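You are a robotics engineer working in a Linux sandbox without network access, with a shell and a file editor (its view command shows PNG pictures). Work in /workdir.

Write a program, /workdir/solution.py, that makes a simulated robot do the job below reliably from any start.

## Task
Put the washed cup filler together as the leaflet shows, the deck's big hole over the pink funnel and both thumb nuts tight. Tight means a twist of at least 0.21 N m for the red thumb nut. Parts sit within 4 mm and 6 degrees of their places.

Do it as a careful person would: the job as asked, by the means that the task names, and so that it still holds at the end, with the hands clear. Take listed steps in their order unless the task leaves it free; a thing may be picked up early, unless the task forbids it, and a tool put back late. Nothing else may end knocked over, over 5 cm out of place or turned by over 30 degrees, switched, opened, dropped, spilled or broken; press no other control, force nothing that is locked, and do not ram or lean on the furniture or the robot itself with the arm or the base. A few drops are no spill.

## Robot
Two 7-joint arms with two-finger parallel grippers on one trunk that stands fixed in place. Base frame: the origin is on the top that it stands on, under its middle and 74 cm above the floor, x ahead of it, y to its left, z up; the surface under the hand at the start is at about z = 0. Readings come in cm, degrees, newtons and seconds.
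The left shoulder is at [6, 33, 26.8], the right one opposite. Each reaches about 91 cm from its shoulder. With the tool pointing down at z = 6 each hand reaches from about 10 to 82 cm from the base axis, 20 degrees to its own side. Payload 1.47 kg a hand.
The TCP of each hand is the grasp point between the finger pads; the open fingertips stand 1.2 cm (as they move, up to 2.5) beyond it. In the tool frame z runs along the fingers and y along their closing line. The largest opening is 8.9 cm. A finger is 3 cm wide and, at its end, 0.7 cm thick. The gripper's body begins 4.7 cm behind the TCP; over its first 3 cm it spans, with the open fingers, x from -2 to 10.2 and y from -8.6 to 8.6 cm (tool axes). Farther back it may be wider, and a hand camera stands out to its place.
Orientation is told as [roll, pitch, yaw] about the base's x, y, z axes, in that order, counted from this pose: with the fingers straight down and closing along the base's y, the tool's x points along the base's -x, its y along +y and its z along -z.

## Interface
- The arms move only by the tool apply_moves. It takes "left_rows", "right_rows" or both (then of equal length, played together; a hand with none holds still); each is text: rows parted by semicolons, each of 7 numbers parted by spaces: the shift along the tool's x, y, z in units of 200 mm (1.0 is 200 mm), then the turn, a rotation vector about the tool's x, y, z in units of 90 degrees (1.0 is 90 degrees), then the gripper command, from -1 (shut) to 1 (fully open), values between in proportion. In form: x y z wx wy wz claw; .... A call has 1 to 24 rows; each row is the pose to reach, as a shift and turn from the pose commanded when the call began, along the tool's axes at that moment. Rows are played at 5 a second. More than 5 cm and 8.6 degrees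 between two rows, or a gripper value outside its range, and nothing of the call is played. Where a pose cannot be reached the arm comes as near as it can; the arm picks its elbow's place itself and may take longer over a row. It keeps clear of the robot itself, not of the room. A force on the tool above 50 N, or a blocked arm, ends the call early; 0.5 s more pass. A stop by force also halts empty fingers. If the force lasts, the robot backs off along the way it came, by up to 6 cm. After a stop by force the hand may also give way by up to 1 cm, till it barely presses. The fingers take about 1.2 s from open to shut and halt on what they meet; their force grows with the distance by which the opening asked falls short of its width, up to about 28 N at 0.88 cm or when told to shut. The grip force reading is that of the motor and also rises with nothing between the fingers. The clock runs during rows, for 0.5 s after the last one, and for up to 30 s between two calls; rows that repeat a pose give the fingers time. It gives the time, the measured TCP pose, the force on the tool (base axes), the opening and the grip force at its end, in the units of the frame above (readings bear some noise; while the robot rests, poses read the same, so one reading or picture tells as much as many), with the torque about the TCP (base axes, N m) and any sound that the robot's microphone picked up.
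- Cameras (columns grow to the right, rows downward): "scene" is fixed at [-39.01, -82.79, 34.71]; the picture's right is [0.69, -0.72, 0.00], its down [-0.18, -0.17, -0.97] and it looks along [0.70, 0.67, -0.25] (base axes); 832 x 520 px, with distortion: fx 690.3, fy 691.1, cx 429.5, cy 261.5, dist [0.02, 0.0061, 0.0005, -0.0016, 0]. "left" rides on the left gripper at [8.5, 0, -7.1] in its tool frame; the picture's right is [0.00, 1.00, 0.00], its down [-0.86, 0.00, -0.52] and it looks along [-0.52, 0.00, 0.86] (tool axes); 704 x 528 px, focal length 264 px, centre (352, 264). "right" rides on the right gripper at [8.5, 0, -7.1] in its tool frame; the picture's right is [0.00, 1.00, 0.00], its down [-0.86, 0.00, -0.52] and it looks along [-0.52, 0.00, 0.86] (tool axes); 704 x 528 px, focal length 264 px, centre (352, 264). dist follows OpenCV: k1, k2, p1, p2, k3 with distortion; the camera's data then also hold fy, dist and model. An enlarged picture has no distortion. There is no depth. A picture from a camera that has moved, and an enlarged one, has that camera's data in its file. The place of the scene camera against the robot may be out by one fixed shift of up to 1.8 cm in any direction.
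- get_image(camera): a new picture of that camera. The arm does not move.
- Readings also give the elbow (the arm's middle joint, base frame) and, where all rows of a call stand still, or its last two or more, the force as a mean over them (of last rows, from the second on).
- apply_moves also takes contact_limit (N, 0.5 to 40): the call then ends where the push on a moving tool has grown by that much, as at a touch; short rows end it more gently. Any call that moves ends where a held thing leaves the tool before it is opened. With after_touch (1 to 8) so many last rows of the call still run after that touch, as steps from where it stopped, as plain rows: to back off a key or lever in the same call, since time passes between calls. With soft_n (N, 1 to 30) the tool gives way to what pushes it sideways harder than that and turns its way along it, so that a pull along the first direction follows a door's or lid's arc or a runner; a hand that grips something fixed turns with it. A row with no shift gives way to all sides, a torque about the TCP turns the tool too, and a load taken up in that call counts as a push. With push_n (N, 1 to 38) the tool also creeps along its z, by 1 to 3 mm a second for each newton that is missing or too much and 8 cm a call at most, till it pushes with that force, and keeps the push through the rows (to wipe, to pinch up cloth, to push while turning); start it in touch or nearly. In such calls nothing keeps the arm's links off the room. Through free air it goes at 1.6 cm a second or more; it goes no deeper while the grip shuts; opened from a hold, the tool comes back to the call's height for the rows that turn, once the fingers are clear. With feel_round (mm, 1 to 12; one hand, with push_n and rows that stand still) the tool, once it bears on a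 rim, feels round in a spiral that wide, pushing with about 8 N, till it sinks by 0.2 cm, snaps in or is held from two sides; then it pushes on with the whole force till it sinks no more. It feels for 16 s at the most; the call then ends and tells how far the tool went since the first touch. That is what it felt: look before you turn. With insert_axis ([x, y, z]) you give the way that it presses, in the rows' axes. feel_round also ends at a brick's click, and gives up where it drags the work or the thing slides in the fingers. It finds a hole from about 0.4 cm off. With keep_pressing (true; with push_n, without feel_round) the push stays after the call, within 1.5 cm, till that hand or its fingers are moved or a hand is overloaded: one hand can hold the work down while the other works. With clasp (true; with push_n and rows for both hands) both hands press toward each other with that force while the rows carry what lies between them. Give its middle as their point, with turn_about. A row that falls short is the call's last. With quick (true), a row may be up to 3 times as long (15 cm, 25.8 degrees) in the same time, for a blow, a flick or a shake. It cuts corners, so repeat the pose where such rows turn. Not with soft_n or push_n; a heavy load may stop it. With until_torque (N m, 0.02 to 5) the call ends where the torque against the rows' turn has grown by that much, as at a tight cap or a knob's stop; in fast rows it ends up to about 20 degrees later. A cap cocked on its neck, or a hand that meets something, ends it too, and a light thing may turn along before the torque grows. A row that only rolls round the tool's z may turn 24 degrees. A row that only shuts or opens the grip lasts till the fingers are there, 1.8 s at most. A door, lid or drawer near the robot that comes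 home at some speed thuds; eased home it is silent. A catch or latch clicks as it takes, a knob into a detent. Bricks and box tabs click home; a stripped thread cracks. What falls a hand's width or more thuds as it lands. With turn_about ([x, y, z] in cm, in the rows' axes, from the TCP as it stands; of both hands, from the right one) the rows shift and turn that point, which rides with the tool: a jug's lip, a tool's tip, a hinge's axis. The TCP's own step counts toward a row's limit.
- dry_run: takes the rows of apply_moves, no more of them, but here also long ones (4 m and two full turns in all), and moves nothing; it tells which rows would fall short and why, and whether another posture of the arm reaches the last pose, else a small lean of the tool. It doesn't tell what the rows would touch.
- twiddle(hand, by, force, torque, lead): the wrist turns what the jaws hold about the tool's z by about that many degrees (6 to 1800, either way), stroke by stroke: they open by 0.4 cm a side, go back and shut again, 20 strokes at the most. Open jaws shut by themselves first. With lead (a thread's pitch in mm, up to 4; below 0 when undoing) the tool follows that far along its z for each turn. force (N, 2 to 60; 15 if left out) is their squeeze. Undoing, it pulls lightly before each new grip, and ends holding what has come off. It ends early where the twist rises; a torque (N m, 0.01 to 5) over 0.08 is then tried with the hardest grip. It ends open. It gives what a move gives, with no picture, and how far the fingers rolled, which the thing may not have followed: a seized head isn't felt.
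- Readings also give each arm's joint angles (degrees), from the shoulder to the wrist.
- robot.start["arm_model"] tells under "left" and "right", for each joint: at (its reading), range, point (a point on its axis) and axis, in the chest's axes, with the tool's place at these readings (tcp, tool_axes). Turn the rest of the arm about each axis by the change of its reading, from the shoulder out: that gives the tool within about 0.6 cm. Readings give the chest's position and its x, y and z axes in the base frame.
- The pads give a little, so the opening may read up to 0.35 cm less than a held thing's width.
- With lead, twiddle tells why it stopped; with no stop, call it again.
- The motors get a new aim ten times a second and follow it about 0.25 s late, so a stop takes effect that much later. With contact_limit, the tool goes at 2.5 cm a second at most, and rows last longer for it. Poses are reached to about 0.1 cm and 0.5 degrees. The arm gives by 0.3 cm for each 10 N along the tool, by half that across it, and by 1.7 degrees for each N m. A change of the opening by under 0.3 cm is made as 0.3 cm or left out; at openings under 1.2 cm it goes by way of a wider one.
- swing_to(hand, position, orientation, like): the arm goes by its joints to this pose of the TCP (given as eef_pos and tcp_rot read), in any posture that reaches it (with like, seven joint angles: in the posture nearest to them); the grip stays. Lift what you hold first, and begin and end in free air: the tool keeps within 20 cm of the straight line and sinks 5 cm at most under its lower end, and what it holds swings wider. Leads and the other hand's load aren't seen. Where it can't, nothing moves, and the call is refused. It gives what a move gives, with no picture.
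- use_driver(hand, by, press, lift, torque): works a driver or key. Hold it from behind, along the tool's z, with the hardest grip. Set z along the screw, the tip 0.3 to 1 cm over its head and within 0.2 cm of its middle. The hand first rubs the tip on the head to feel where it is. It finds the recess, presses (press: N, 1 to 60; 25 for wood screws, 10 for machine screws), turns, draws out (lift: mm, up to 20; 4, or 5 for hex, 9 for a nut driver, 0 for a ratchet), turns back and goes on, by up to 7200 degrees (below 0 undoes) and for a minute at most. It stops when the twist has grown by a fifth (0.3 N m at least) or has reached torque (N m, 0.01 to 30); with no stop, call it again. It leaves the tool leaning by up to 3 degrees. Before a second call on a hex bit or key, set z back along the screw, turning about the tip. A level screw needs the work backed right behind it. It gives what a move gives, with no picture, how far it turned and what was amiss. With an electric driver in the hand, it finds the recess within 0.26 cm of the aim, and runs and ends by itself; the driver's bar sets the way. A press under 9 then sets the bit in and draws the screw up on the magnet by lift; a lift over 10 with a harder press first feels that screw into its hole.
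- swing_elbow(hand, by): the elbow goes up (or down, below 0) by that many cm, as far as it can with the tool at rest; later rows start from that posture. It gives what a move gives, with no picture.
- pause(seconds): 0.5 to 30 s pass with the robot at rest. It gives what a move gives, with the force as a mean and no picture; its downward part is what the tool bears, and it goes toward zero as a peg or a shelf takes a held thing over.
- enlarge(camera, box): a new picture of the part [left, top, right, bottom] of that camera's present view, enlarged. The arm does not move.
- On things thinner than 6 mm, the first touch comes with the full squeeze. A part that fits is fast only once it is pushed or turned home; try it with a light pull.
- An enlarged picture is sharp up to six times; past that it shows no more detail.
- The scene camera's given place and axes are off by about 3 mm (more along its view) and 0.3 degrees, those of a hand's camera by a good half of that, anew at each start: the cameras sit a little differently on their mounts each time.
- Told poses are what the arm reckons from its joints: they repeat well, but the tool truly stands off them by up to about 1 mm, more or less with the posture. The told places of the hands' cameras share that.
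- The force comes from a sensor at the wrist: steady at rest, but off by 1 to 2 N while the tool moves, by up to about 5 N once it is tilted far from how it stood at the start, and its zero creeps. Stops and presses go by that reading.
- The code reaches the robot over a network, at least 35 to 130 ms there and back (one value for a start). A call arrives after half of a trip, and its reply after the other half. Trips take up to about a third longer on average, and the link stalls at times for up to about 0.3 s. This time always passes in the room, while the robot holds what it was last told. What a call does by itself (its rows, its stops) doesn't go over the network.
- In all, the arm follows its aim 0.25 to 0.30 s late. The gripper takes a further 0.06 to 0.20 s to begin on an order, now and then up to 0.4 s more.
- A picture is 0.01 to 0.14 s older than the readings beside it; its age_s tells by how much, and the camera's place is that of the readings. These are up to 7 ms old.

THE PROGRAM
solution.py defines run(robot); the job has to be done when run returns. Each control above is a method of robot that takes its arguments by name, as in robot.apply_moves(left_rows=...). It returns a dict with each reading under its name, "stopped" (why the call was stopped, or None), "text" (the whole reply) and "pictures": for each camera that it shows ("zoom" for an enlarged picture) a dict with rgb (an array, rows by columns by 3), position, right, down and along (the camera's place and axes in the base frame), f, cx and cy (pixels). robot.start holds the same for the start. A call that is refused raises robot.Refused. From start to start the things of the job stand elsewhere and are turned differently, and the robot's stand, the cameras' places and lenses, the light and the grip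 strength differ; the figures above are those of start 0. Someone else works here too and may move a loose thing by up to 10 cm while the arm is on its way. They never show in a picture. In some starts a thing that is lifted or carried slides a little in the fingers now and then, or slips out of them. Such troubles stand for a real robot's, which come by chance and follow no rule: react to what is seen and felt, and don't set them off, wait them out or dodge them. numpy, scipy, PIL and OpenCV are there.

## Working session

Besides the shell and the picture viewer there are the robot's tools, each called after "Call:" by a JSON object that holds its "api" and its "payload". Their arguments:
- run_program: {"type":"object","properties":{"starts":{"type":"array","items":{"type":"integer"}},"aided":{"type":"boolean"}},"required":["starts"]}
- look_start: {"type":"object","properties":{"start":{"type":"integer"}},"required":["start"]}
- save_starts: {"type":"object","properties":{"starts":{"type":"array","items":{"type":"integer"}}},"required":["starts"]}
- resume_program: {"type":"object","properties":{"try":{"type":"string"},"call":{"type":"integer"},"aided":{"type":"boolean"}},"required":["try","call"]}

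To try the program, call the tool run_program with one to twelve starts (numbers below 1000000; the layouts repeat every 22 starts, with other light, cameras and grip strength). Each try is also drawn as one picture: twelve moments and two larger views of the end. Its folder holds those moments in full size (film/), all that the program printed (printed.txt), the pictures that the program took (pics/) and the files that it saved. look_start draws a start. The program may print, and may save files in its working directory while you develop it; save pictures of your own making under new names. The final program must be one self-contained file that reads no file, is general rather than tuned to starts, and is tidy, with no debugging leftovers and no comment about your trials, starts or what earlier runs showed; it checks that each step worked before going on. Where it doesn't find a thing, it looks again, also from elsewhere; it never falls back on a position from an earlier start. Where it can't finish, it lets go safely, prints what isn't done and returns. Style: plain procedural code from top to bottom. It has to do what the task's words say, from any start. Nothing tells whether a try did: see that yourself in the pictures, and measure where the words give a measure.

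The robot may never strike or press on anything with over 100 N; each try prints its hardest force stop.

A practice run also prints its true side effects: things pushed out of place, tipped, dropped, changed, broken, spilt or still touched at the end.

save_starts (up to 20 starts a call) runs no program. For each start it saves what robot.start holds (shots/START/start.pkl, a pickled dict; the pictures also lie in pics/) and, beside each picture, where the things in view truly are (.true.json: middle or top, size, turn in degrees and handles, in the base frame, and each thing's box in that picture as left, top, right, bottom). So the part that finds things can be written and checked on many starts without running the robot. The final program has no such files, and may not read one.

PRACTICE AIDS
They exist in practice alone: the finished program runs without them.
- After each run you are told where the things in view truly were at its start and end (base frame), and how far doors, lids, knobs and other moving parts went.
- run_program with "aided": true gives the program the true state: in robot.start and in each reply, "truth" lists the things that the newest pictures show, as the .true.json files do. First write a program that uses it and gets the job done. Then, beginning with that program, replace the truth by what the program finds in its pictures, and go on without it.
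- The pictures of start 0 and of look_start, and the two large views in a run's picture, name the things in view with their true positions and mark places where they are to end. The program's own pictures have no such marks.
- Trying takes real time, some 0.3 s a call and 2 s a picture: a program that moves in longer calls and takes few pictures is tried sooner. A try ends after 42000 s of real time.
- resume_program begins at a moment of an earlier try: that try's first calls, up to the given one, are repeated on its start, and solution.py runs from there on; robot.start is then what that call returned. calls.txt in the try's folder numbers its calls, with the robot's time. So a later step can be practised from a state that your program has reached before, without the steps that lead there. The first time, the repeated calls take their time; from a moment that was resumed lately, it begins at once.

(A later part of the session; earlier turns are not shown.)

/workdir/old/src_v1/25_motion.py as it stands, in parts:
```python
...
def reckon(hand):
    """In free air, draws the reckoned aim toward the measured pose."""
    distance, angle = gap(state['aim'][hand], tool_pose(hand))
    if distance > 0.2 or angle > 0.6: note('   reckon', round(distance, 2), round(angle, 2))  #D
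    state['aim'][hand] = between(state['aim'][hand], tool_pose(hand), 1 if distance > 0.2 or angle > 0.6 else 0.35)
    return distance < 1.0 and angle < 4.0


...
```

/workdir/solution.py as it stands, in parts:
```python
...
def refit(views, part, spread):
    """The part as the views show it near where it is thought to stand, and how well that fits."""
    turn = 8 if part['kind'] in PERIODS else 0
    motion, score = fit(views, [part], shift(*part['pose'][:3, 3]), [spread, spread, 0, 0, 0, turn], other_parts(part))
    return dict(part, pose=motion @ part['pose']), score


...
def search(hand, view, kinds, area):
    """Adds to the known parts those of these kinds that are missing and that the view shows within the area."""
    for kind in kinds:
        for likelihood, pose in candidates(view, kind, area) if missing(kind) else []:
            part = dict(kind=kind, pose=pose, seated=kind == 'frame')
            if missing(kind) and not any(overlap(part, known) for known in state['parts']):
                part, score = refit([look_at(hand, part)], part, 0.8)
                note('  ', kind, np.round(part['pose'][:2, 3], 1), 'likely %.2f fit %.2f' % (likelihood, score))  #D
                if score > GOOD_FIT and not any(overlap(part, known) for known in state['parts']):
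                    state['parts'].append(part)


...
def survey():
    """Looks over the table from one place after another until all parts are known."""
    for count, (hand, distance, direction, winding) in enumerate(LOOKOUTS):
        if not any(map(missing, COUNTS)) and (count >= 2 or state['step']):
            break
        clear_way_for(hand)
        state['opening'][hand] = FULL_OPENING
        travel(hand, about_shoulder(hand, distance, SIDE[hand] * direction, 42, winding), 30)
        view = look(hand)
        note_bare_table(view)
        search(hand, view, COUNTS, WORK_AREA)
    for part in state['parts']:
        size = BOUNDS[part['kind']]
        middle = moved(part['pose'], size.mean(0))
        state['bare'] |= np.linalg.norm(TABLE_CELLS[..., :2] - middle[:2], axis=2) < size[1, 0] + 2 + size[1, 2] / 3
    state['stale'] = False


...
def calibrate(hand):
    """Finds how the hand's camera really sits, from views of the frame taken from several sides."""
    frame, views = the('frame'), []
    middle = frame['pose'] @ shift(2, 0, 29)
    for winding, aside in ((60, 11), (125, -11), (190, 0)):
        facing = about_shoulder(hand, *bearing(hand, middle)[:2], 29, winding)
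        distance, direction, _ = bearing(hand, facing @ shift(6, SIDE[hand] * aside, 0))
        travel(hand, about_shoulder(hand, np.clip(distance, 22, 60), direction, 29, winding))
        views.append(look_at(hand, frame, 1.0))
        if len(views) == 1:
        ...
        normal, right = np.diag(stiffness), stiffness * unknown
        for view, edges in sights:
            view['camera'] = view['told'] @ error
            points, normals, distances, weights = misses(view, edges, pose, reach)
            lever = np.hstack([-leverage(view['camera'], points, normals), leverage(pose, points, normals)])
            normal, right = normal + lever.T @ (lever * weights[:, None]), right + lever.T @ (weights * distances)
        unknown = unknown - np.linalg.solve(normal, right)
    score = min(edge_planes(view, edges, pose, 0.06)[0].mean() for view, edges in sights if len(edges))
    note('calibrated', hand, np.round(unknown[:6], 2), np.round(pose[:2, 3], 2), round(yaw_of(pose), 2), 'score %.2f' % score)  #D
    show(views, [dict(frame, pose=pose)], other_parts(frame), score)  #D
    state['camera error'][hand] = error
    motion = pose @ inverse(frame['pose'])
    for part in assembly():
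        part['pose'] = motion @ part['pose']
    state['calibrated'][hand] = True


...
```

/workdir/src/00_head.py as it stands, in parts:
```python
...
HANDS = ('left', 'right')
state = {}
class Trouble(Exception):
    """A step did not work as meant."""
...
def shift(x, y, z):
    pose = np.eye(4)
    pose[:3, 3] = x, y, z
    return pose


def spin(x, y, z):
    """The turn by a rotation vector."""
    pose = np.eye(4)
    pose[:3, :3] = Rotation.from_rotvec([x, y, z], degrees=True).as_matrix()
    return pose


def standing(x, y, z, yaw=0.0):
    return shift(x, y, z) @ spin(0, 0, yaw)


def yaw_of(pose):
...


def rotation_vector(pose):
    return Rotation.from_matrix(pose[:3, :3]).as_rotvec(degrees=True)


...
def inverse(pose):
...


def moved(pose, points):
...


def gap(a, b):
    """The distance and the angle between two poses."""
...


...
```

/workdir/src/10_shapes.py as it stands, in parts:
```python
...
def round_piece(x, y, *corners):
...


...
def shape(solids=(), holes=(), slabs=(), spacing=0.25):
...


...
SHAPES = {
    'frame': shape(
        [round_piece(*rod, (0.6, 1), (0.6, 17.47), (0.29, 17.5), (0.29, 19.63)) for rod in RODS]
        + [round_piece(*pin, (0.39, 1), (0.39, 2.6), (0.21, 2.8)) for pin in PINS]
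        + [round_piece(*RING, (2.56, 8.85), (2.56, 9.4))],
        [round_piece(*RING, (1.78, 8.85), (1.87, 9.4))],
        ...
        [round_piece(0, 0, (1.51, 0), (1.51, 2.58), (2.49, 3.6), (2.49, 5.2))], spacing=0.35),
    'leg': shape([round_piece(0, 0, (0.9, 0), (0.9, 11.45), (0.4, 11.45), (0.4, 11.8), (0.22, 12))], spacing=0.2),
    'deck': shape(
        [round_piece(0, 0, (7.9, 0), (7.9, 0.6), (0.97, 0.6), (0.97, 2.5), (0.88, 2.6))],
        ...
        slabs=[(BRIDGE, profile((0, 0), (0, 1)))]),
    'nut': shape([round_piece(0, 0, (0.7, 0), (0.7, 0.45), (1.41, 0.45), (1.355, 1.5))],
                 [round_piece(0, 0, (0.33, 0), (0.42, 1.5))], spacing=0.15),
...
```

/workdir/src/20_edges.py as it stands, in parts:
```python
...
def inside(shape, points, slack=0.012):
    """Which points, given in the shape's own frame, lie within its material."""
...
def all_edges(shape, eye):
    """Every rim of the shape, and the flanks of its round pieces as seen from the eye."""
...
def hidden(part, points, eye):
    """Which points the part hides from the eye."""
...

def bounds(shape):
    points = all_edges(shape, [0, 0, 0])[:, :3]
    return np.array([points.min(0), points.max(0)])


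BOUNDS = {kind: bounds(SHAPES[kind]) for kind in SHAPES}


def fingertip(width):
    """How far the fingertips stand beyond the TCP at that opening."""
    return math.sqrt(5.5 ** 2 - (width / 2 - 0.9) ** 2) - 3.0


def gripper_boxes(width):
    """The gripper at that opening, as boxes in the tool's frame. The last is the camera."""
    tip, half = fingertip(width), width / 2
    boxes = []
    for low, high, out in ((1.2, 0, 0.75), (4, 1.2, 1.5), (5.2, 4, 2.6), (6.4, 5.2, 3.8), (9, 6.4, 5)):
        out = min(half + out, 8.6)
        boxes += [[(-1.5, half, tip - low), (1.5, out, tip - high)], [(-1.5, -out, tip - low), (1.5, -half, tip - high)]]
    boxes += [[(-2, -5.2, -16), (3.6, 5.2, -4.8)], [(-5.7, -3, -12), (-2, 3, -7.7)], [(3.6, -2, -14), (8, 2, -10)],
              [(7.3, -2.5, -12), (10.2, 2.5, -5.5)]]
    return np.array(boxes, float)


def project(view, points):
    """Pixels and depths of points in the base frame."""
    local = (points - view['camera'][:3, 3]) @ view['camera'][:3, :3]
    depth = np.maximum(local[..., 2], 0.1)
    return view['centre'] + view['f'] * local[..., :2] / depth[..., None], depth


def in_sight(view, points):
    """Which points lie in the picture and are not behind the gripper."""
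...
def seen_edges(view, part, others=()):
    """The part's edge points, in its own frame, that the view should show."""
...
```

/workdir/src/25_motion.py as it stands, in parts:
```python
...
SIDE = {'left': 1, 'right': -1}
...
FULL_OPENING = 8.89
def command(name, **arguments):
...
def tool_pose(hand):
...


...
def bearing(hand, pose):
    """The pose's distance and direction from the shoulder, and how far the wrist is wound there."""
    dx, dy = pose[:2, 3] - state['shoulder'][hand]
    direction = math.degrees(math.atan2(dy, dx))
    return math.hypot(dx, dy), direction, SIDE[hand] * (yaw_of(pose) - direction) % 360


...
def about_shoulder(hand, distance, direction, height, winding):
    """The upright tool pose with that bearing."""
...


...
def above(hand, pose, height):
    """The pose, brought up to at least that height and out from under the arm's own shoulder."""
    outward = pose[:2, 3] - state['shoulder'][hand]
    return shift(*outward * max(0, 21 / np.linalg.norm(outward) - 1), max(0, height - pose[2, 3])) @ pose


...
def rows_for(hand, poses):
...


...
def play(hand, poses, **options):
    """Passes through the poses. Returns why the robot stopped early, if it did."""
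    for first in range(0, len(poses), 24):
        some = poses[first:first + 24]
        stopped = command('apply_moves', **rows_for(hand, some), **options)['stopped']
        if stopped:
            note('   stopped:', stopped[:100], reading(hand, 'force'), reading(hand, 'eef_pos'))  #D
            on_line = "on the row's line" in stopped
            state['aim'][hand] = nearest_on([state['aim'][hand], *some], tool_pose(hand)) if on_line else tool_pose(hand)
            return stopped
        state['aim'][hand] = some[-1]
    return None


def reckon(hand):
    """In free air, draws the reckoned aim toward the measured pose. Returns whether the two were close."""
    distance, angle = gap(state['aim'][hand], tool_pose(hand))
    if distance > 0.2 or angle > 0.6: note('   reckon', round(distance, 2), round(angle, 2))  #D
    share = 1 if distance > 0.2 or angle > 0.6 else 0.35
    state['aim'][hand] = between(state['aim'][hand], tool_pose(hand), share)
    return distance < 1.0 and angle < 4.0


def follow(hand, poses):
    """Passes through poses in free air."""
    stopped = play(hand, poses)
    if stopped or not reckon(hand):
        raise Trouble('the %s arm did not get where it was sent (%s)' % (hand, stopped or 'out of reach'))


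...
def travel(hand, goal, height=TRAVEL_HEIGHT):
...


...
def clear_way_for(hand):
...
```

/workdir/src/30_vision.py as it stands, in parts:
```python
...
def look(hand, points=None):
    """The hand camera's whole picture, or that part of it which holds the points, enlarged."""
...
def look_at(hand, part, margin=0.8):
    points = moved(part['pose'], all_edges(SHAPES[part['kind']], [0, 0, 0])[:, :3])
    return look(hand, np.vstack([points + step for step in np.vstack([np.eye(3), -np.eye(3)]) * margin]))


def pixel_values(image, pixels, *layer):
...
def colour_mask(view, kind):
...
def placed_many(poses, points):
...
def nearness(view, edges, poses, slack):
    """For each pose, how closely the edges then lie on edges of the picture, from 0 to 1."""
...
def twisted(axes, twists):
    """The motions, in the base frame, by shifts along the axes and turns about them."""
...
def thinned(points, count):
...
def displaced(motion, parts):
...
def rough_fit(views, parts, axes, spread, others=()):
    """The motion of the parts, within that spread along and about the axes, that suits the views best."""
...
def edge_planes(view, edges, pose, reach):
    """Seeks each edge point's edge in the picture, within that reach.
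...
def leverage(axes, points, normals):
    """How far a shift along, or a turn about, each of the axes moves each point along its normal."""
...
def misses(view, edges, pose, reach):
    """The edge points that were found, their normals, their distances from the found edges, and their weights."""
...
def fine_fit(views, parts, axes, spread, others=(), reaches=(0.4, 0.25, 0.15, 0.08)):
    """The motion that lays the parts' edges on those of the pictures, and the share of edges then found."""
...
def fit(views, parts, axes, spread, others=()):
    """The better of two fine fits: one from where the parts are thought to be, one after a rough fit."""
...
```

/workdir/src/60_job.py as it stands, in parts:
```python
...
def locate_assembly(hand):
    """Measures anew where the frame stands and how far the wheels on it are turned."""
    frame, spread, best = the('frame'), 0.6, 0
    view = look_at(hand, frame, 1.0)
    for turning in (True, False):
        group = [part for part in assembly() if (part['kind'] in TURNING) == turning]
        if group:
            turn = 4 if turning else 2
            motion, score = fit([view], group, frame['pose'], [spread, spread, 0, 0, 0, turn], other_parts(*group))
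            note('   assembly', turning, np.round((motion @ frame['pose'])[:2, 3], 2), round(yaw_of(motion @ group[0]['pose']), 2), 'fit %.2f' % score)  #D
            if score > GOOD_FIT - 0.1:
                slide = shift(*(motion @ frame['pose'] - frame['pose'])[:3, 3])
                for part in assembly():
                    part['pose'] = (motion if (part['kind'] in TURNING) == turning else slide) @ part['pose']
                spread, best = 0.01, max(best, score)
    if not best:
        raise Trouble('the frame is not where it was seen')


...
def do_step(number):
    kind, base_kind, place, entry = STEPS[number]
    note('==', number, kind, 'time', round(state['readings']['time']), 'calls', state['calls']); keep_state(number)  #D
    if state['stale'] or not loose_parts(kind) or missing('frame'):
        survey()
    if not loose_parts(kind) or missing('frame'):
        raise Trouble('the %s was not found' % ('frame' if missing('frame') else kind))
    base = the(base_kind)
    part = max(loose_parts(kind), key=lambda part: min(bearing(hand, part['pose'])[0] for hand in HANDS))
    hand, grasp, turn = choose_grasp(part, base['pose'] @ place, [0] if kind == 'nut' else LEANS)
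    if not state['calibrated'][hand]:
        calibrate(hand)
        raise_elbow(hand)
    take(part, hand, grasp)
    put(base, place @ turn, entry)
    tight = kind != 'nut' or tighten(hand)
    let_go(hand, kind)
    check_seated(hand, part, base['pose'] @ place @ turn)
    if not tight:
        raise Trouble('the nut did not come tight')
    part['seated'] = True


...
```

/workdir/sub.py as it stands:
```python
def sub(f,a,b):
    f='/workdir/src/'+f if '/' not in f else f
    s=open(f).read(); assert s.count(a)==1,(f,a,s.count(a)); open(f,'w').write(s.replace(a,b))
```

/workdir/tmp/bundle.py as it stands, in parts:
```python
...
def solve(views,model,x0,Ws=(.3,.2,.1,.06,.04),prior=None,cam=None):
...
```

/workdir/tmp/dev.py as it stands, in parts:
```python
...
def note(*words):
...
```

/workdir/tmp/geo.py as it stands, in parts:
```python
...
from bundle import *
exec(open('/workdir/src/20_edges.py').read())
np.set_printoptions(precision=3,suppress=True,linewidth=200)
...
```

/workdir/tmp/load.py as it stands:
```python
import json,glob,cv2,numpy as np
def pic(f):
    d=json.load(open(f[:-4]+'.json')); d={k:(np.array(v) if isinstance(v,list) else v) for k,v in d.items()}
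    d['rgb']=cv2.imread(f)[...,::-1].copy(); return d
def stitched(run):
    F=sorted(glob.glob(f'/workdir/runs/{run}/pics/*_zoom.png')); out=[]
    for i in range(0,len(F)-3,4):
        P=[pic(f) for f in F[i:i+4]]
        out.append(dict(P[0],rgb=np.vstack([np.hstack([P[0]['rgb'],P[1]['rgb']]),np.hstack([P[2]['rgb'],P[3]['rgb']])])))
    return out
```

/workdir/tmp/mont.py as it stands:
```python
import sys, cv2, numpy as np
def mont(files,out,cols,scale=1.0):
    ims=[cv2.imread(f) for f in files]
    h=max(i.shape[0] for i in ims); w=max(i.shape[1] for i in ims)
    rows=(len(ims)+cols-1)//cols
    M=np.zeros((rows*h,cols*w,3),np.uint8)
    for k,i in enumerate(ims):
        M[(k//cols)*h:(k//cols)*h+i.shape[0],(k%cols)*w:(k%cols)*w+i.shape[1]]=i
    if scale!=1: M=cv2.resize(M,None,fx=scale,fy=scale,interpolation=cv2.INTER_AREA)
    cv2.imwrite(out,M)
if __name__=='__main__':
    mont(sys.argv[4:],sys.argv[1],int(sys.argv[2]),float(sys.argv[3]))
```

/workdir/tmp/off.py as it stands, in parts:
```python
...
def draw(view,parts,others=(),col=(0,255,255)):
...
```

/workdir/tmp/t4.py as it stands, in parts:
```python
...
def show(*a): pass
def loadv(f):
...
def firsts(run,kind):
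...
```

```bash
cd /workdir && cat tmp/off.py tmp/t4.py; python3 - <<'E'
import pickle
d=pickle.load(open('shots/0/start.pkl','rb'))
m=d['arm_model']['right']
for k in m: print(k, m[k])
E
```

```text
import sys,time,pickle; sys.path.insert(0,'/workdir/tmp')
for f in ('00_head','10_shapes','20_edges','30_vision','35_search'): exec(open(f'/workdir/src/{f}.py').read())
from load import *
np.set_printoptions(precision=2,suppress=True,linewidth=200)
NAMES={'filler frame':'frame','filler funnel':'funnel','filler leg':'leg','filler deck':'deck','cup wheel':'cup wheel','portion tube':'tube','cover wheel':'cover wheel','hopper bridge':'bridge','filler hopper':'hopper','red thumb nut':'nut'}
def true_pose(t):
    k=NAMES[t['name']]; p=standing(*t['centre'][:2],t['foot_top_z'][0],t['yaw']+90)
    return k,(p@shift(-1.6,0,0) if k=='frame' else p)
def truths(s):
    T={}
    for q in (s%22,s%22+22,s%22+44):
        for f in glob.glob(f'/workdir/shots/{q}/pics/*.true.json'):
            for t in json.load(open(f))['things']: T[(t['name'],tuple(t['centre']))]=t
    return [true_pose(t) for t in T.values()]
M=shift(8.55,0,-7.05); M[:3,:3]=np.array([[0,1,0],[-.8557,0,-.5175],[-.5175,0,.8557]]).T
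state.update({'camera error':{h:np.eye(4) for h in HANDS},'mount':{h:M for h in HANDS}})
def draw(view,parts,others=(),col=(0,255,255)):
    im=np.ascontiguousarray(view['rgb'][...,::-1])
    for p in parts:
        e=seen_edges(view,p,[o for o in others if o is not p])
        for u in project(view,moved(p['pose'],e[:,:3]))[0]-.5: cv2.circle(im,(int(u[0]*8),int(u[1]*8)),6,col,-1,cv2.LINE_AA,3)
    return im
from off import *
import re
def show(*a): pass
def loadv(f):
    d=pickle.load(open(f,'rb')); rgb=cv2.imdecode(d['jpg'],1)[...,::-1].copy()
    soft=cv2.GaussianBlur(np.sqrt(rgb.astype(np.float32))*16,(0,0),1.1)
    d.update(rgb=rgb,slopes=(cv2.Sobel(soft,-1,1,0)/8,cv2.Sobel(soft,-1,0,1)/8)); return d
def firsts(run,kind):
    out=[]
    for d in sorted(glob.glob(f'/workdir/runs/{run}_start*')):
        L=open(d+'/log.txt').read()
        for blk in L.split('== ')[1:]:
            if re.match(r'\d+ '+kind,blk):
                m=re.search(r'\[v(\d+)\]   in hand',blk)
                if m: out.append(f'{d}/v{int(m.group(1)):03d}.pkl')
    return out
if __name__=='__main__':
    F=firsts('017','leg')[:6]; ims=[]
    for f in F:
        v=loadv(f); p=v['prior'].copy(); 
        m,s=fine_fit([v],[dict(kind='leg',pose=p)],v['tool']@shift(0,0,1.8),[.01,.1,.01,1,.01,0])
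        im=draw(v,[dict(kind='leg',pose=m@p)])
        u=project(v,moved(m@p,np.array([[0,0,11.3]])))[0][0].astype(int)
        x0=np.clip(u[0]-110,0,704-220);y0=np.clip(u[1]-130,0,528-220)
        ims.append(cv2.resize(im[y0:y0+220,x0:x0+220],None,fx=2.2,fy=2.2,interpolation=cv2.INTER_CUBIC))
    cv2.imwrite('m1.png',np.vstack([np.hstack(ims[:3]),np.hstack(ims[3:])]))
at [71.58, -46.37, -42.43, 131.62, -29.33, 86.57, -138.78]
range [[-175.0, 175.0], [-116.0, 118.0], [-175.0, 175.0], [-3.0, 181.0], [-175.0, 175.0], [-95.0, 178.0], [-175.0, 175.0]]
point [[6.0, -33.0, 0.0], [6.0, -33.0, 0.0], [-0.7, -53.12, 20.22], [3.5, -51.71, 23.02], [32.01, -31.76, 27.76], [32.01, -31.76, 27.76], [37.74, -26.75, 18.06]]
axis [[0.0, 0.0, 1.0], [-0.9487, 0.316, 0.0], [-0.2288, -0.6868, 0.6899], [-0.5532, 0.6749, 0.4884], [0.7508, 0.6579, -0.0588], [-0.6591, 0.7521, -0.0007], [0.0012, 0.0001, -1.0]]
slides [False, False, False, False, False, False, False]
tcp [37.76, -26.75, 3.08]
tool_axes [[-1.0, -0.0001, -0.0012], [-0.0001, 1.0, 0.0001], [0.0012, 0.0001, -1.0]]
```

```bash
cd /workdir && cp -r src old/src_v2 && python3 - <<'E'
from sub import sub
# models
sub('10_shapes.py',"""    'leg': shape([round_piece(0, 0, (0.9, 0), (0.9, 11.45), (0.4, 11.45), (0.4, 11.8), (0.22, 12))], spacing=0.2),""",
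"""    'leg': shape(
        [round_piece(0, 0, (0.9, 0), (0.9, 11.42), (0.82, 11.5), (0.4, 11.5), (0.4, 11.8), (0.22, 12))], spacing=0.2),""")
E
cat > tmp/t5.py <<'E'
from t4 import *
import itertools
def stats(kind,F,V):
    out=[]
    for v in V:
        pads=v['tool']@shift(0,0,fingertip(v['width'])-0.7)
        m,s=fine_fit([v],[dict(kind=kind,pose=v['prior'])],pads,[0.6,0.15,0.6,1,6,1])
        d=inverse(pads)@m@pads; out.append([*d[:3,3],*rotation_vector(d),s])
    out=np.array(out); return out.mean(0),out.std(0)
if __name__=='__main__':
    F=firsts('017','leg'); V=[loadv(f) for f in F]; print('leg',*stats('leg',F,V))
    F=firsts('017','nut'); V=[loadv(f) for f in F]
    for r0,r1,z0,z1,h0,h1 in [(1.41,1.355,.45,1.5,.33,.42),(1.41,1.37,.45,1.5,.33,.42),(1.42,1.38,.45,1.5,.33,.42),(1.4,1.37,.45,1.5,.33,.42),(1.41,1.37,.5,1.5,.33,.42),(1.41,1.37,.4,1.5,.33,.42),(1.4,1.38,.45,1.5,.33,.42),(1.4,1.4,.45,1.5,.33,.42)]:
        SHAPES['nut']=shape([round_piece(0,0,(0.7,0),(0.7,z0),(r0,z0),(r1,z1))],[round_piece(0,0,(h0,0),(h1,z1))],spacing=0.15)
        print(r0,r1,z0,z1,*stats('nut',F,V))
E
cd tmp && python3 t5.py
```

```text
leg [-0.03  0.01 -0.    0.02  0.17 -0.    0.92] [0.12 0.02 0.09 0.41 0.49 0.05 0.03]
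1.41 1.355 0.45 1.5 [ 0.11  0.02 -0.11 -0.    1.21 -0.    0.94] [0.09 0.04 0.07 0.1  0.33 0.01 0.02]
1.41 1.37 0.45 1.5 [ 0.08  0.02 -0.08 -0.05  1.71  0.    0.94] [0.09 0.04 0.07 0.16 0.35 0.01 0.02]
1.42 1.38 0.45 1.5 [ 0.02  0.02 -0.02 -0.02  1.7  -0.    0.92] [0.09 0.04 0.07 0.17 0.33 0.01 0.02]
1.4 1.37 0.45 1.5 [ 0.11  0.02 -0.1  -0.07  1.94  0.    0.94] [0.09 0.04 0.08 0.17 0.35 0.01 0.02]
1.41 1.37 0.5 1.5 [ 0.11  0.02 -0.11 -0.11  1.89  0.01  0.92] [0.09 0.04 0.07 0.25 0.29 0.01 0.01]
1.41 1.37 0.4 1.5 [ 0.04  0.02 -0.04 -0.04  1.48 -0.    0.94] [0.08 0.04 0.05 0.12 0.25 0.01 0.02]
1.4 1.38 0.45 1.5 [ 0.09  0.02 -0.08 -0.11  2.22  0.    0.94] [0.09 0.04 0.08 0.17 0.39 0.01 0.02]
1.4 1.4 0.45 1.5 [ 0.05  0.02 -0.04 -0.14  2.83  0.01  0.93] [0.1  0.04 0.08 0.14 0.31 0.01 0.02]
```

```bash
cd /workdir/tmp && cat > t6.py <<'E'
from t5 import *
F=firsts('017','nut'); V=[loadv(f) for f in F]
ims=[]
for v in V[:8:2]:
    p=dict(kind='nut',pose=v['prior'])
    m,s=fine_fit([v],[p],v['tool']@shift(0,0,1.8),[.005,.1,.1,.01,.01,0])
    ims.append(draw(v,displaced(m,[p])))
cv2.imwrite('m1.png',np.vstack([np.hstack(ims[:2]),np.hstack(ims[2:])]))
for prof in [((.7,0),(.7,.4),(1.41,.4),(1.41,1.42),(1.33,1.5)),((.7,0),(.7,.45),(1.41,.45),(1.41,1.42),(1.34,1.5)),((.7,0),(.7,.4),(1.42,.4),(1.345,1.5)),((.7,0),(.7,.4),(1.43,.4),(1.35,1.5)),((.7,0),(.7,.4),(1.42,.4),(1.355,1.5)),((.7,0),(.7,.4),(1.44,.4),(1.34,1.5))]:
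    SHAPES['nut']=shape([round_piece(0,0,*prof)],[round_piece(0,0,(.33,0),(.42,1.5))],spacing=0.15)
    print(prof,*stats('nut',F,V))
E
python3 t6.py
```

```text
((0.7, 0), (0.7, 0.4), (1.41, 0.4), (1.41, 1.42), (1.33, 1.5)) [ 0.04  0.02 -0.07 -0.12  0.18  0.    0.87] [0.08 0.04 0.06 0.15 0.36 0.   0.02]
((0.7, 0), (0.7, 0.45), (1.41, 0.45), (1.41, 1.42), (1.34, 1.5)) [ 0.06  0.02 -0.08 -0.03  0.51  0.    0.85] [0.08 0.04 0.05 0.14 0.29 0.   0.02]
((0.7, 0), (0.7, 0.4), (1.42, 0.4), (1.345, 1.5)) [ 0.05  0.02 -0.06 -0.06  0.23 -0.    0.94] [0.06 0.04 0.04 0.13 0.21 0.01 0.02]
((0.7, 0), (0.7, 0.4), (1.43, 0.4), (1.35, 1.5)) [ 0.    0.02 -0.02 -0.04  0.14 -0.    0.94] [0.07 0.04 0.04 0.13 0.19 0.01 0.02]
((0.7, 0), (0.7, 0.4), (1.42, 0.4), (1.355, 1.5)) [ 0.02  0.02 -0.04 -0.01  0.57 -0.    0.94] [0.07 0.04 0.04 0.09 0.22 0.01 0.02]
((0.7, 0), (0.7, 0.4), (1.44, 0.4), (1.34, 1.5)) [ 0.01  0.02 -0.03 -0.04 -0.4  -0.    0.93] [0.08 0.04 0.05 0.16 0.17 0.01 0.02]
```

View /workdir/tmp/m1.png

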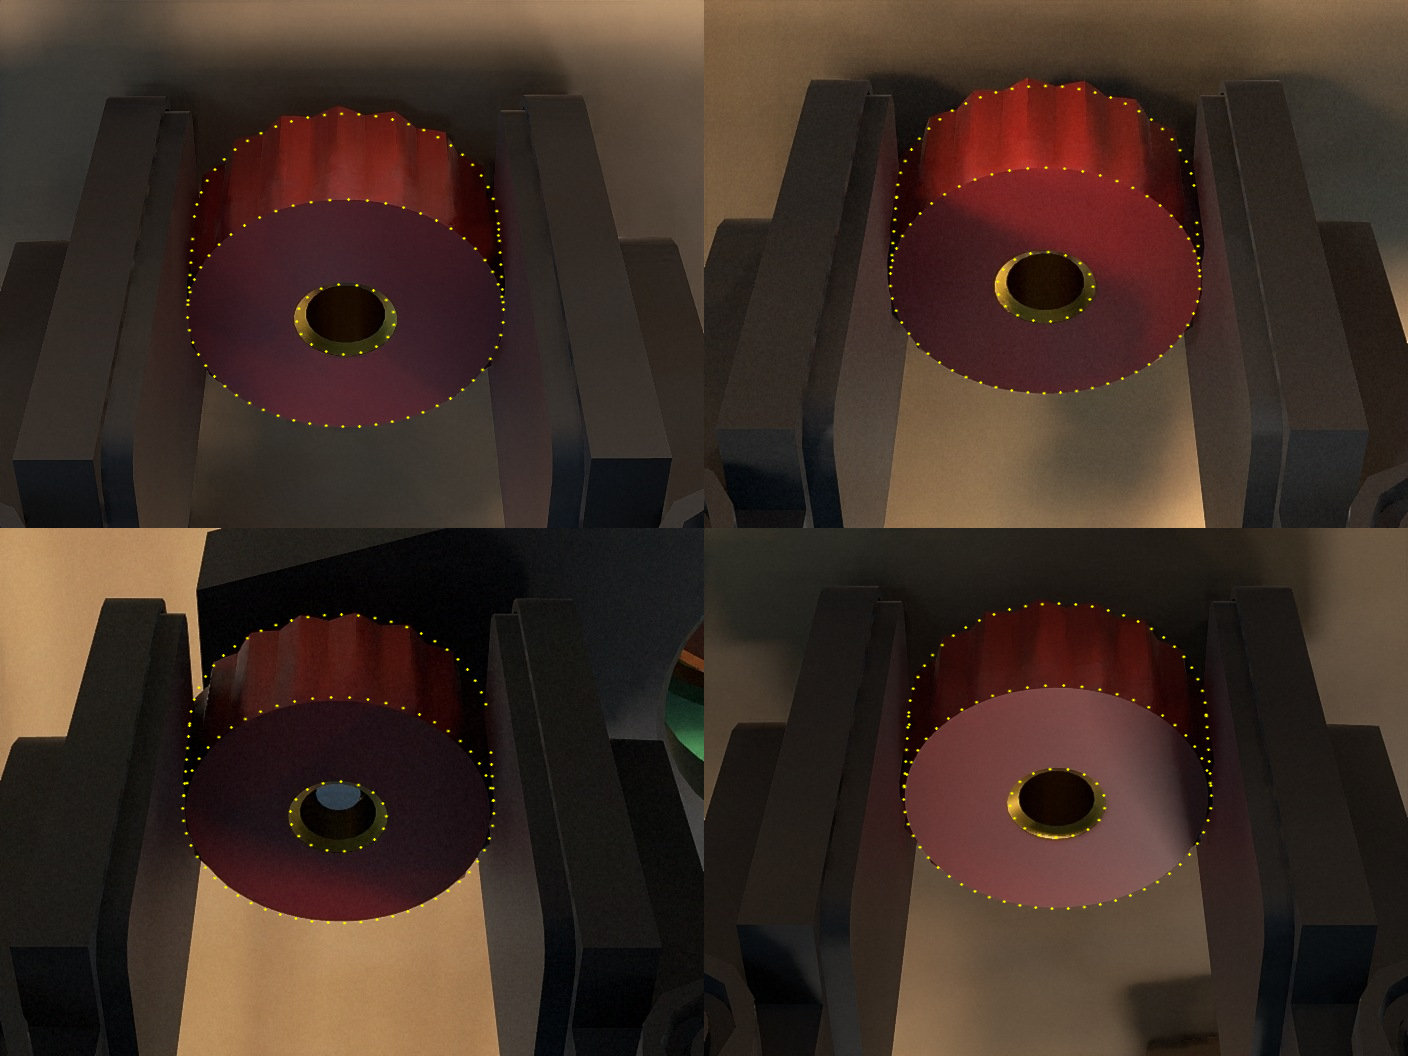

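```bash
cd /workdir && python3 - <<'E'
from sub import sub
sub('10_shapes.py',"(0.7, 0), (0.7, 0.45), (1.41, 0.45), (1.355, 1.5))]","(0.7, 0), (0.7, 0.4), (1.43, 0.4), (1.35, 1.5))]")
sub('00_head.py','''def rotation_vector(pose):''','''def tilt_of(pose):
    return math.degrees(math.acos(np.clip(pose[2, 2], -1, 1)))


def rotation_vector(pose):''')
sub('20_edges.py','''def bounds(shape):
    points = all_edges(shape, [0, 0, 0])[:, :3]
    return np.array([points.min(0), points.max(0)])


BOUNDS = {kind: bounds(SHAPES[kind]) for kind in SHAPES}
''','''def bounds(shape):
    points = all_edges(shape, [0, 0, 0])[:, :3]
    return np.array([points.min(0), points.max(0)])


def outline(shape):
    """Points spread over the shape's rims and flanks."""
    points = np.vstack([all_edges(shape, eye)[:, :3] for eye in ([99, 0, 0], [0, 99, 0])])
    return points[np.unique(np.rint(points / 0.7), axis=0, return_index=True)[1]]


def filling(shape):
    """Points spread through the shape's material."""
    points = np.random.default_rng(0).uniform(*bounds(shape), (3000, 3))
    return points[inside(shape, points, 0.06)][:40]


BOUNDS, OUTLINES, FILLINGS = ({kind: measure(SHAPES[kind]) for kind in SHAPES} for measure in (bounds, outline, filling))


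def rims(part):
    return moved(part['pose'], all_edges(SHAPES[part['kind']], [0, 0, 0])[:, :3])


def middle_of(part):
    return moved(part['pose'], BOUNDS[part['kind']].mean(0))


def is_wide(kind):
    return BOUNDS[kind][1, 1] > 5
''')
sub('30_vision.py',"""    points = moved(part['pose'], all_edges(SHAPES[part['kind']], [0, 0, 0])[:, :3])
    return look(hand, np.vstack([points + step for""","""    return look(hand, np.vstack([rims(part) + step for""")

# motion
sub('25_motion.py','''    """The pose, brought up to at least that height and out from under the arm's own shoulder."""
    outward = pose[:2, 3] - state['shoulder'][hand]
    return shift(*outward * max(0, 21 / np.linalg.norm(outward) - 1), max(0, height - pose[2, 3])) @ pose
''','''    """The pose, brought up to at least that height, and to where the arm has room and reach there."""
    outward, height = pose[:2, 3] - state['shoulder'][hand], max(height, pose[2, 3])
    distance = np.linalg.norm(outward)
    handy = np.clip(distance, 21, 70.5 - (height / 12) ** 2)
    return shift(*outward * (handy / distance - 1), height - pose[2, 3]) @ pose
''')
sub('25_motion.py','''        stopped = command('apply_moves', **rows_for(hand, some), **options)['stopped']
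        if stopped:
''','''        stopped = command('apply_moves', **rows_for(hand, some), **options)['stopped']
        distance, angle = gap(some[-1], tool_pose(hand))
        if not stopped and (distance > 1 or angle > 4):
            stopped = 'out of reach'
        if stopped:
''')
sub('25_motion.py','''    """In free air, draws the reckoned aim toward the measured pose. Returns whether the two were close."""''','''    """In free air, draws the reckoned aim toward the measured pose."""''')
sub('25_motion.py','''    return distance < 1.0 and angle < 4.0
''','')
sub('25_motion.py','''    if stopped or not reckon(hand):
        raise Trouble('the %s arm did not get where it was sent (%s)' % (hand, stopped or 'out of reach'))
''','''    if stopped:
        raise Trouble('the %s arm did not get where it was sent (%s)' % (hand, stopped))
    reckon(hand)
''')
E
cat > src/35_search.py <<'E'
# ---------------------------------------------------------------- finding the parts

COUNTS = {'frame': 1, 'cup wheel': 1, 'cover wheel': 1, 'deck': 1, 'funnel': 1, 'leg': 3, 'tube': 6, 'nut': 2,
          'hopper': 1, 'bridge': 1}
PERIODS = {'frame': 360, 'deck': 360, 'cup wheel': 60, 'cover wheel': 60, 'bridge': 180}
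FALLEN_TILTS = {'leg': [90], 'tube': [90], 'nut': [90, 180], 'funnel': [74, 180], 'hopper': [68]}
TURNING = ('cup wheel', 'tube', 'cover wheel')
RACK_HEIGHT = 1.2
GOOD_FIT = 0.6
WORK_AREA = (0, -90, 72, 50)
TABLE_CELLS = np.mgrid[-10:90, -100:70, 0:1].transpose(1, 2, 3, 0)[:, :, 0].astype(float)
LOOKOUTS = [  # hand, distance from the shoulder, direction outward, winding of the wrist
    ('right', 40, 0, 170), ('left', 40, -25, 170), ('left', 28, -30, 45), ('right', 28, 0, 45),
    ('right', 36, 45, 120), ('right', 42, -35, 100), ('left', 36, 10, 120), ('left', 44, -50, 240)]


def the(kind):
    return next(part for part in state['parts'] if part['kind'] == kind)


def assembly():
    return [part for part in state['parts'] if part['seated']]


def loose_parts(kind=None):
    return [part for part in state['parts'] if not part['seated'] and kind in (None, part['kind'])]


def other_parts(*these):
    return [part for part in state['parts'] if not any(part is this for this in these)]


def missing(kind):
    return COUNTS[kind] - sum(part['kind'] == kind for part in state['parts'])


def lose(part):
    """Notes that the part is no longer where it was thought to be."""
    state['lost at'] = middle_of(part)[:2]
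    if part['kind'] == 'frame':
        state['frame lost'] = True
    else:
        state['parts'] = other_parts(part)


def around(spot, reach):
    return (*spot - reach, *spot + reach)


def resting(kind, tilt, level):
    """The part's pose when it rests at that tilt on that level, with its middle over the origin."""
    points = rims(dict(kind=kind, pose=spin(0, tilt, 0)))
    return shift(-(points[:, 0].min() + points[:, 0].max()) / 2, 0, level - points[:, 2].min()) @ spin(0, tilt, 0)


def colour_share(view, kind, poses):
    return pixel_values(colour_mask(view, kind), project(view, placed_many(poses, FILLINGS[kind]))[0]).mean(1)


def spread_over(poses, places):
    spread = np.tile(poses, (len(places), 1, 1))
    spread[:, :3, 3] += np.repeat(places, len(poses), 0)
    return spread


def candidates(view, kind, area, tilt=0, level=0):
    """Where in the area (x and y from, x and y to) the view may show such a part, and how likely that is."""
    rest, eye = resting(kind, tilt, level), np.array([0, 0.1, 60])
    period = 360 if tilt % 180 else PERIODS.get(kind, 1)
    step = np.clip(np.ptp(BOUNDS[kind], axis=0)[2 if tilt % 180 else 0] / 20, 0.3, 0.9)
    grid = np.mgrid[area[0]:area[2]:step, area[1]:area[3]:step, 0:1].reshape(3, -1).T
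    grid = grid[in_sight(view, grid + [0, 0, level + 1])]
    places = grid[colour_share(view, kind, spread_over(rest[None], grid)) > (0.1 if tilt == 90 else 0.35)]
    poses = spread_over(np.array([spin(0, 0, yaw) @ rest for yaw in np.arange(0, period, 7.5)]), places)
    shares = np.concatenate([colour_share(view, kind, some) for some in np.array_split(poses, len(poses) // 5000 + 1)])
    poses, shares = poses[shares > 0.45], shares[shares > 0.45]
    edges = all_edges(SHAPES[kind], moved(inverse(rest), eye))
    edges = thinned(edges[~hidden(dict(kind=kind, pose=rest), moved(rest, edges[:, :3]), eye)], 90)
    scores = nearness(view, edges, poses, step) * np.sqrt(shares)
    middles, found = placed_many(poses, BOUNDS[kind].mean(0)[None])[:, 0], []
    while len(found) < COUNTS[kind] + 3 and scores.max(initial=0) > 0.27:
        best = scores.argmax()
        found.append((scores[best], dict(kind=kind, pose=poses[best], seated=kind == 'frame', tried=[])))
        scores[np.linalg.norm(middles - middles[best], axis=1) < BOUNDS[kind][1, 1] * 1.2] = 0
    return [(score, part) for score, part in found if in_sight(view, moved(part['pose'], FILLINGS[kind])).mean() > 0.8]


def refit(views, part, spread):
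    """The part as the views show it near where it is thought to stand, and how well that fits."""
    turn = 8 if part['kind'] in PERIODS or 5 < tilt_of(part['pose']) < 175 else 0
    motion, score = fit(views, [part], shift(*middle_of(part)), [spread, spread, 0, 0, 0, turn], other_parts(part))
    return dict(part, pose=motion @ part['pose']), score


def place_is_taken(part):
    """Whether the part would stand on the same spot as a known one."""
    return any(math.dist(middle_of(part)[:2], middle_of(known)[:2])
               < max(BOUNDS[part['kind']][1, 1], BOUNDS[known['kind']][1, 1]) for known in state['parts'])


def room_is_taken(part):
    """Whether the part would fill the same room as a known one."""
    for known in state['parts']:
        within = inside(SHAPES[known['kind']], moved(inverse(known['pose']) @ part['pose'], FILLINGS[part['kind']]))
        near = math.dist(middle_of(part), middle_of(known)) < 1.7
        if within.mean() > 0.35 or near and (known['kind'] == part['kind'] or is_wide(part['kind'])):
            return True
    return False


def search_laid_out(hand, view):
    """Adds to the known parts the missing ones that the view shows standing as they were laid out."""
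    for kind in COUNTS:
        level = RACK_HEIGHT if kind == 'leg' else 0
        for likelihood, part in candidates(view, kind, WORK_AREA, 0, level) if missing(kind) else []:
            if missing(kind) and not place_is_taken(part):
                part, score = refit([look_at(hand, part)], part, 0.8)
                note('  ', kind, np.round(part['pose'][:2, 3], 1), 'likely %.2f fit %.2f' % (likelihood, score))  #D
                if score > GOOD_FIT and not place_is_taken(part):
                    state['parts'].append(part)


def stray_candidates(view, kind, area):
    """The likeliest poses of a part that may lie in any way, on the table or on the assembly."""
    floors = [(area, 0.4)] + [(around(middle_of(part)[:2], 9), part['pose'][2, 3] + 0.8)
                              for part in assembly()[1:] if is_wide(part['kind'])][-1:]
    found = [entry for area, level in floors for tilt in [0] + FALLEN_TILTS.get(kind, [])
             for entry in candidates(view, kind, area, tilt, level) if not room_is_taken(entry[1])]
    found.sort(key=lambda entry: -entry[0])
    for likelihood, part in found[:5]: note('   hope', kind, np.round(middle_of(part), 1), round(tilt_of(part['pose'])), 'likely %.2f' % likelihood)  #D
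    return [part for _, part in found[:4 + missing(kind)]]


def fit_freely(views, part):
    """The part as two views show it, at whatever height and tilt, and how well that fits."""
    for spread in ([0.7, 0.7, 2.5, 16, 16, 16], [0.25, 0.25, 0.8, 6, 6, 6]):
        axes = views[0]['camera'].copy()
        axes[:3, 3] = middle_of(part)
        motion, score = fit(views, [part], axes, spread, state['parts'])
        part = dict(part, pose=motion @ part['pose'])
    return part, score


def squared_up(part):
    """The part, with a round one rolled so that its y axis is level, and a nearly upright one set upright."""
    pose, tilt = part['pose'], tilt_of(part['pose'])
    if tilt < 3:
        x, y, z = middle_of(part) - [0, 0, BOUNDS[part['kind']][:, 2].mean()]
        pose = standing(x, y, z if z > 0.3 else 0, yaw_of(pose))
    elif part['kind'] not in PERIODS:
        pose = standing(*pose[:3, 3], math.degrees(math.atan2(pose[1, 2], pose[0, 2]))) @ spin(0, tilt, 0)
    return dict(part, pose=pose)


def search_strays(hand, view, area):
    """Adds to the known parts the missing ones that lie in the area in any way. Looks at each from two places."""
    hopes = [(part, look_at(hand, part, 1.5))
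             for kind in COUNTS if missing(kind) for part in stray_candidates(view, kind, area)]
    if not hopes:
        return
    distance, direction, winding = bearing(hand, state['aim'][hand])
    aside = SIDE[hand] * math.degrees(15 / distance)
    travel(hand, about_shoulder(hand, distance, direction + aside, state['aim'][hand][2, 3], winding))
    fits = []
    for part, first in hopes:
        views = [first, look_at(hand, part, 2.5)]
        fits.append(fit_freely(views, part))
        if part['kind'] == 'leg' and tilt_of(fits[-1][0]['pose']) > 20:
            end_for_end = shift(0, 0, 11.5) @ spin(0, 180, 0)
            fits.append(fit_freely(views, dict(part, pose=fits[-1][0]['pose'] @ end_for_end)))
    for part, score in sorted(fits, key=lambda entry: -entry[1]):
        note('   stray', part['kind'], np.round(part['pose'][:3, 3], 2), 'tilt %.1f fit %.2f' % (tilt_of(part['pose']), score), room_is_taken(part))  #D
        if score > GOOD_FIT + 0.05 and missing(part['kind']) and not room_is_taken(part):
            state['parts'].append(squared_up(part))


def search_frame(hand, view):
    """Finds the frame again, with all that is on it, after it has been moved."""
    frame = the('frame')
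    for likelihood, found in candidates(view, 'frame', around(middle_of(frame)[:2], 16)):
        jump = found['pose'] @ inverse(frame['pose'])
        motion, score = fit([look_at(hand, found)], displaced(jump, assembly()), found['pose'], [0.8, 0.8, 0, 0, 0, 8])
        note('   frame', np.round((motion @ found['pose'])[:3, 3], 1), 'likely %.2f fit %.2f' % (likelihood, score))  #D
        if score > GOOD_FIT - 0.05:
            for part in assembly():
                part['pose'] = motion @ jump @ part['pose']
            state['frame lost'] = False
            return


def bare_table(view):
    """Which cells of the table the view shows to be bare."""
    cells = TABLE_CELLS.reshape(-1, 3)
    bare = in_sight(view, cells) & pixel_values(colour_mask(view, 'table'), project(view, cells)[0])
    return bare.reshape(TABLE_CELLS.shape[:2])


def lookouts_over(spot):
    """Lookouts above the spot, with the camera turned to different sides."""
    hand = min(HANDS, key=lambda hand: abs(math.dist(spot, state['shoulder'][hand]) - 35))
    distance, direction, _ = bearing(hand, shift(*spot, 0))
    direction = np.clip(SIDE[hand] * direction - 8, -70, 90)
    return [(hand, np.clip(distance, 25, 54), direction, winding) for winding in (170, 70, 280)]


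def look_from(hand, distance, direction, winding):
    clear_way_for(hand)
    state['opening'][hand] = FULL_OPENING
    travel(hand, about_shoulder(hand, distance, SIDE[hand] * direction, 42, winding), 30)
    view = look(hand)
    state['harmless'] |= bare_table(view)
    return view


def all_found():
    return not any(map(missing, COUNTS)) and not state['frame lost']


def survey():
    """Looks over the table from one place after another until all parts are known."""
    spot, state['lost at'] = state['lost at'], None
    near = [] if spot is None else lookouts_over(spot)
    for count, lookout in enumerate(near + LOOKOUTS):
        if all_found() and (near or count >= 2):
            break
        hand, view = lookout[0], look_from(*lookout)
        if state['frame lost']:
            search_frame(hand, view)
        if near:
            search_strays(hand, view, around(spot, 25) if count < len(near) else WORK_AREA)
        else:
            search_laid_out(hand, view)
    for part in state['parts']:
        margin = BOUNDS[part['kind']][1, 0] + 2 + BOUNDS[part['kind']][1, 2] / 3
        state['harmless'] |= np.linalg.norm(TABLE_CELLS[..., :2] - middle_of(part)[:2], axis=2) < margin


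def calibrate(hand):
    """Finds how the hand's camera really sits, from views of the frame taken from several sides."""
    frame, views = the('frame'), []
    middle = frame['pose'] @ shift(2, 0, 29)
    for winding, aside in ((60, 11), (125, -11), (190, 0)):
        facing = about_shoulder(hand, *bearing(hand, middle)[:2], 29, winding)
        distance, direction, _ = bearing(hand, facing @ shift(6, SIDE[hand] * aside, 0))
        travel(hand, about_shoulder(hand, np.clip(distance, 22, 60), direction, 29, winding))
        views.append(look_at(hand, frame, 1.0))
    first = rough_fit(views[:1], [frame], frame['pose'], [0.8, 0.8, 0, 0, 0, 2], other_parts(frame)) @ frame['pose']
    sights = [(view, seen_edges(view, dict(frame, pose=first), other_parts(frame))) for view in views]
    stiffness, unknown = 1 / np.square([0.3, 0.3, 0.3, 0.4, 0.4, 0.4, 2, 2, 1e-4, 1e-4, 1e-4, 4]), np.zeros(12)
    for reach in np.repeat((0.7, 0.45, 0.3, 0.15, 0.08), 3):
        error, pose = twisted(np.eye(4), unknown[:6])[0], first @ twisted(np.eye(4), unknown[6:])[0]
        normal, right = np.diag(stiffness), stiffness * unknown
        for view, edges in sights:
            view['camera'] = view['told'] @ error
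            points, normals, distances, weights = misses(view, edges, pose, reach)
            lever = np.hstack([-leverage(view['camera'], points, normals), leverage(pose, points, normals)])
            normal, right = normal + lever.T @ (lever * weights[:, None]), right + lever.T @ (weights * distances)
        unknown = unknown - np.linalg.solve(normal, right)
    score = min(edge_planes(view, edges, pose, 0.06)[0].mean() for view, edges in sights if len(edges))
    note('calibrated', hand, np.round(unknown[:6], 2), np.round(pose[:2, 3], 2), round(yaw_of(pose), 2), 'score %.2f' % score)  #D
    show(views, [dict(frame, pose=pose)], other_parts(frame), score)  #D
    if score < GOOD_FIT - 0.15:
        lose(frame)
        raise Trouble('the frame is not where it was seen')
    motion = pose @ inverse(frame['pose'])
    for part in assembly():
        part['pose'] = motion @ part['pose']
    state['camera error'][hand], state['calibrated'][hand] = error, True


E
grep -h calibrated runs/01[67]_start*/log.txt | sed 's/.*calibrated//' ; grep -h "assembly False" runs/017*/log.txt | sed 's/.*fit //' | sort -n | head -30 | tr '\n' ' '; echo; grep -h "assembly True" runs/017*/log.txt | sed 's/.*fit //' | sort -n | head -10 | tr '\n' ' '; echo; grep -h " local " runs/017*/log.txt | sed 's/.*fit //' | sort -n | head -30 | tr '\n' ' '
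```

```text
 right [-0.05  0.26  0.12 -0.11 -0.01 -0.13] [ 27.82 -13.05] 0.04 score 0.79
 left [ 0.04 -0.06  0.05  0.17 -0.14  0.2 ] [ 27.78 -13.03] 0.05 score 0.76
 right [ 0.1   0.11 -0.1  -0.02  0.1  -0.08] [ 32.78 -18.01] -0.05 score 0.86
 left [-0.12  0.22 -0.01 -0.08 -0.06 -0.15] [ 32.73 -17.94] -0.06 score 0.76
 right [ 0.18  0.03 -0.2  -0.05 -0.04 -0.03] [ 29.08 -12.69] -0.06 score 0.82
 left [-0.16  0.09 -0.06  0.15  0.02 -0.09] [ 29.1  -12.72] -0.09 score 0.75
 left [ 0.06 -0.05  0.01  0.17 -0.16  0.22] [ 27.78 -13.03] 0.04 score 0.80
 right [ 0.03  0.28  0.05 -0.11 -0.13  0.03] [ 27.84 -13.03] -0.12 score 0.83
 left [-0.03  0.09 -0.01 -0.01  0.06  0.01] [ 32.85 -13.03] 0.02 score 0.70
 right [ 0.21  0.27  0.16 -0.02 -0.29 -0.09] [ 32.85 -13.15] -0.02 score 0.76
 left [ 0.03  0.02  0.03 -0.09  0.04  0.05] [ 27.82 -12.99] -0.01 score 0.77
 right [ 0.07  0.02 -0.44  0.02  0.2   0.17] [ 27.81 -12.97] -0.06 score 0.78
 right [ 0.01  0.21 -0.26 -0.17 -0.05 -0.08] [ 27.84 -33.02] -0.07 score 0.84
 left [ 0.02  0.03  0.14 -0.11 -0.21  0.5 ] [ 27.78 -33.09] -0.26 score 0.79
 right [ 0.05  0.23  0.11  0.09 -0.05  0.26] [ 27.81 -33.01] -0.14 score 0.84
 left [-0.18  0.2   0.27 -0.06  0.13 -0.14] [ 32.81 -17.96] 0.2 score 0.83
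 right [ 0.05 -0.02 -0.02 -0.06  0.11  0.09] [ 32.76 -17.99] -0.18 score 0.70
0.42 0.42 0.47 0.49 0.49 0.49 0.49 0.52 0.54 0.55 0.59 0.61 0.61 0.62 0.63 0.64 0.64 0.64 0.65 0.65 0.65 0.66 0.66 0.68 0.68 0.68 0.69 0.70 0.71 0.71 
0.74 0.75 0.75 0.75 0.77 0.78 0.78 0.78 0.79 0.80 
0.57 0.61 0.64 0.65 0.66 0.66 0.67 0.67 0.68 0.69 0.71 0.72 0.73 0.73 0.74 0.74 0.75 0.76 0.76 0.77 0.77 0.78 0.78 0.78 0.78 0.78 0.79 0.79 0.79 0.80 
```

```bash
cd /workdir && python3 tmp/mont.py tmp/m1.png 2 1 runs/017_start0/v020.jpg runs/017_start0/v040.jpg runs/017_start0/v043.jpg runs/017_start0/v050.jpg; grep -B3 -A8 "heard" runs/017_start7/log.txt | cut -c1-220 | head -30
```

```text
[v28][v29][v30][v31]   before grasp [23.44  5.73  1.2 ] moved [0.07 0.  ] fit 0.97
   width 1.81 27.4 [0.6, -0.2, 0.0]
[v32]   in hand [-0.16  0.03  0.08] [ 0.1  0.5 -0. ] fit 0.96 1.81
   heard thud 133.2
   stopped: stopped in row 16 (right hand): the held thing left the tool; the commanded pose is now the measured [0.6, 0.1, 0.0] [33.65, -32.88, 33.82]
TROUBLE the right arm did not get where it was sent (stopped in row 16 (right hand): the held thing left the tool; the commanded pose is now the measured one)
[v33]== 1 leg time 136 calls 112
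[v34]   leg [ 25.  -82.7] likely 0.32 fit 0.33
[v35]   leg [ 27.5 -79.3] likely 0.29 fit 0.23
[v36]   leg [14.7  5.6] likely 0.31 fit 0.88
[v37]   leg [10.8  4.9] likely 0.30 fit 0.34
[v38]   leg [  9.2 -77.1] likely 0.32 fit 0.30
```

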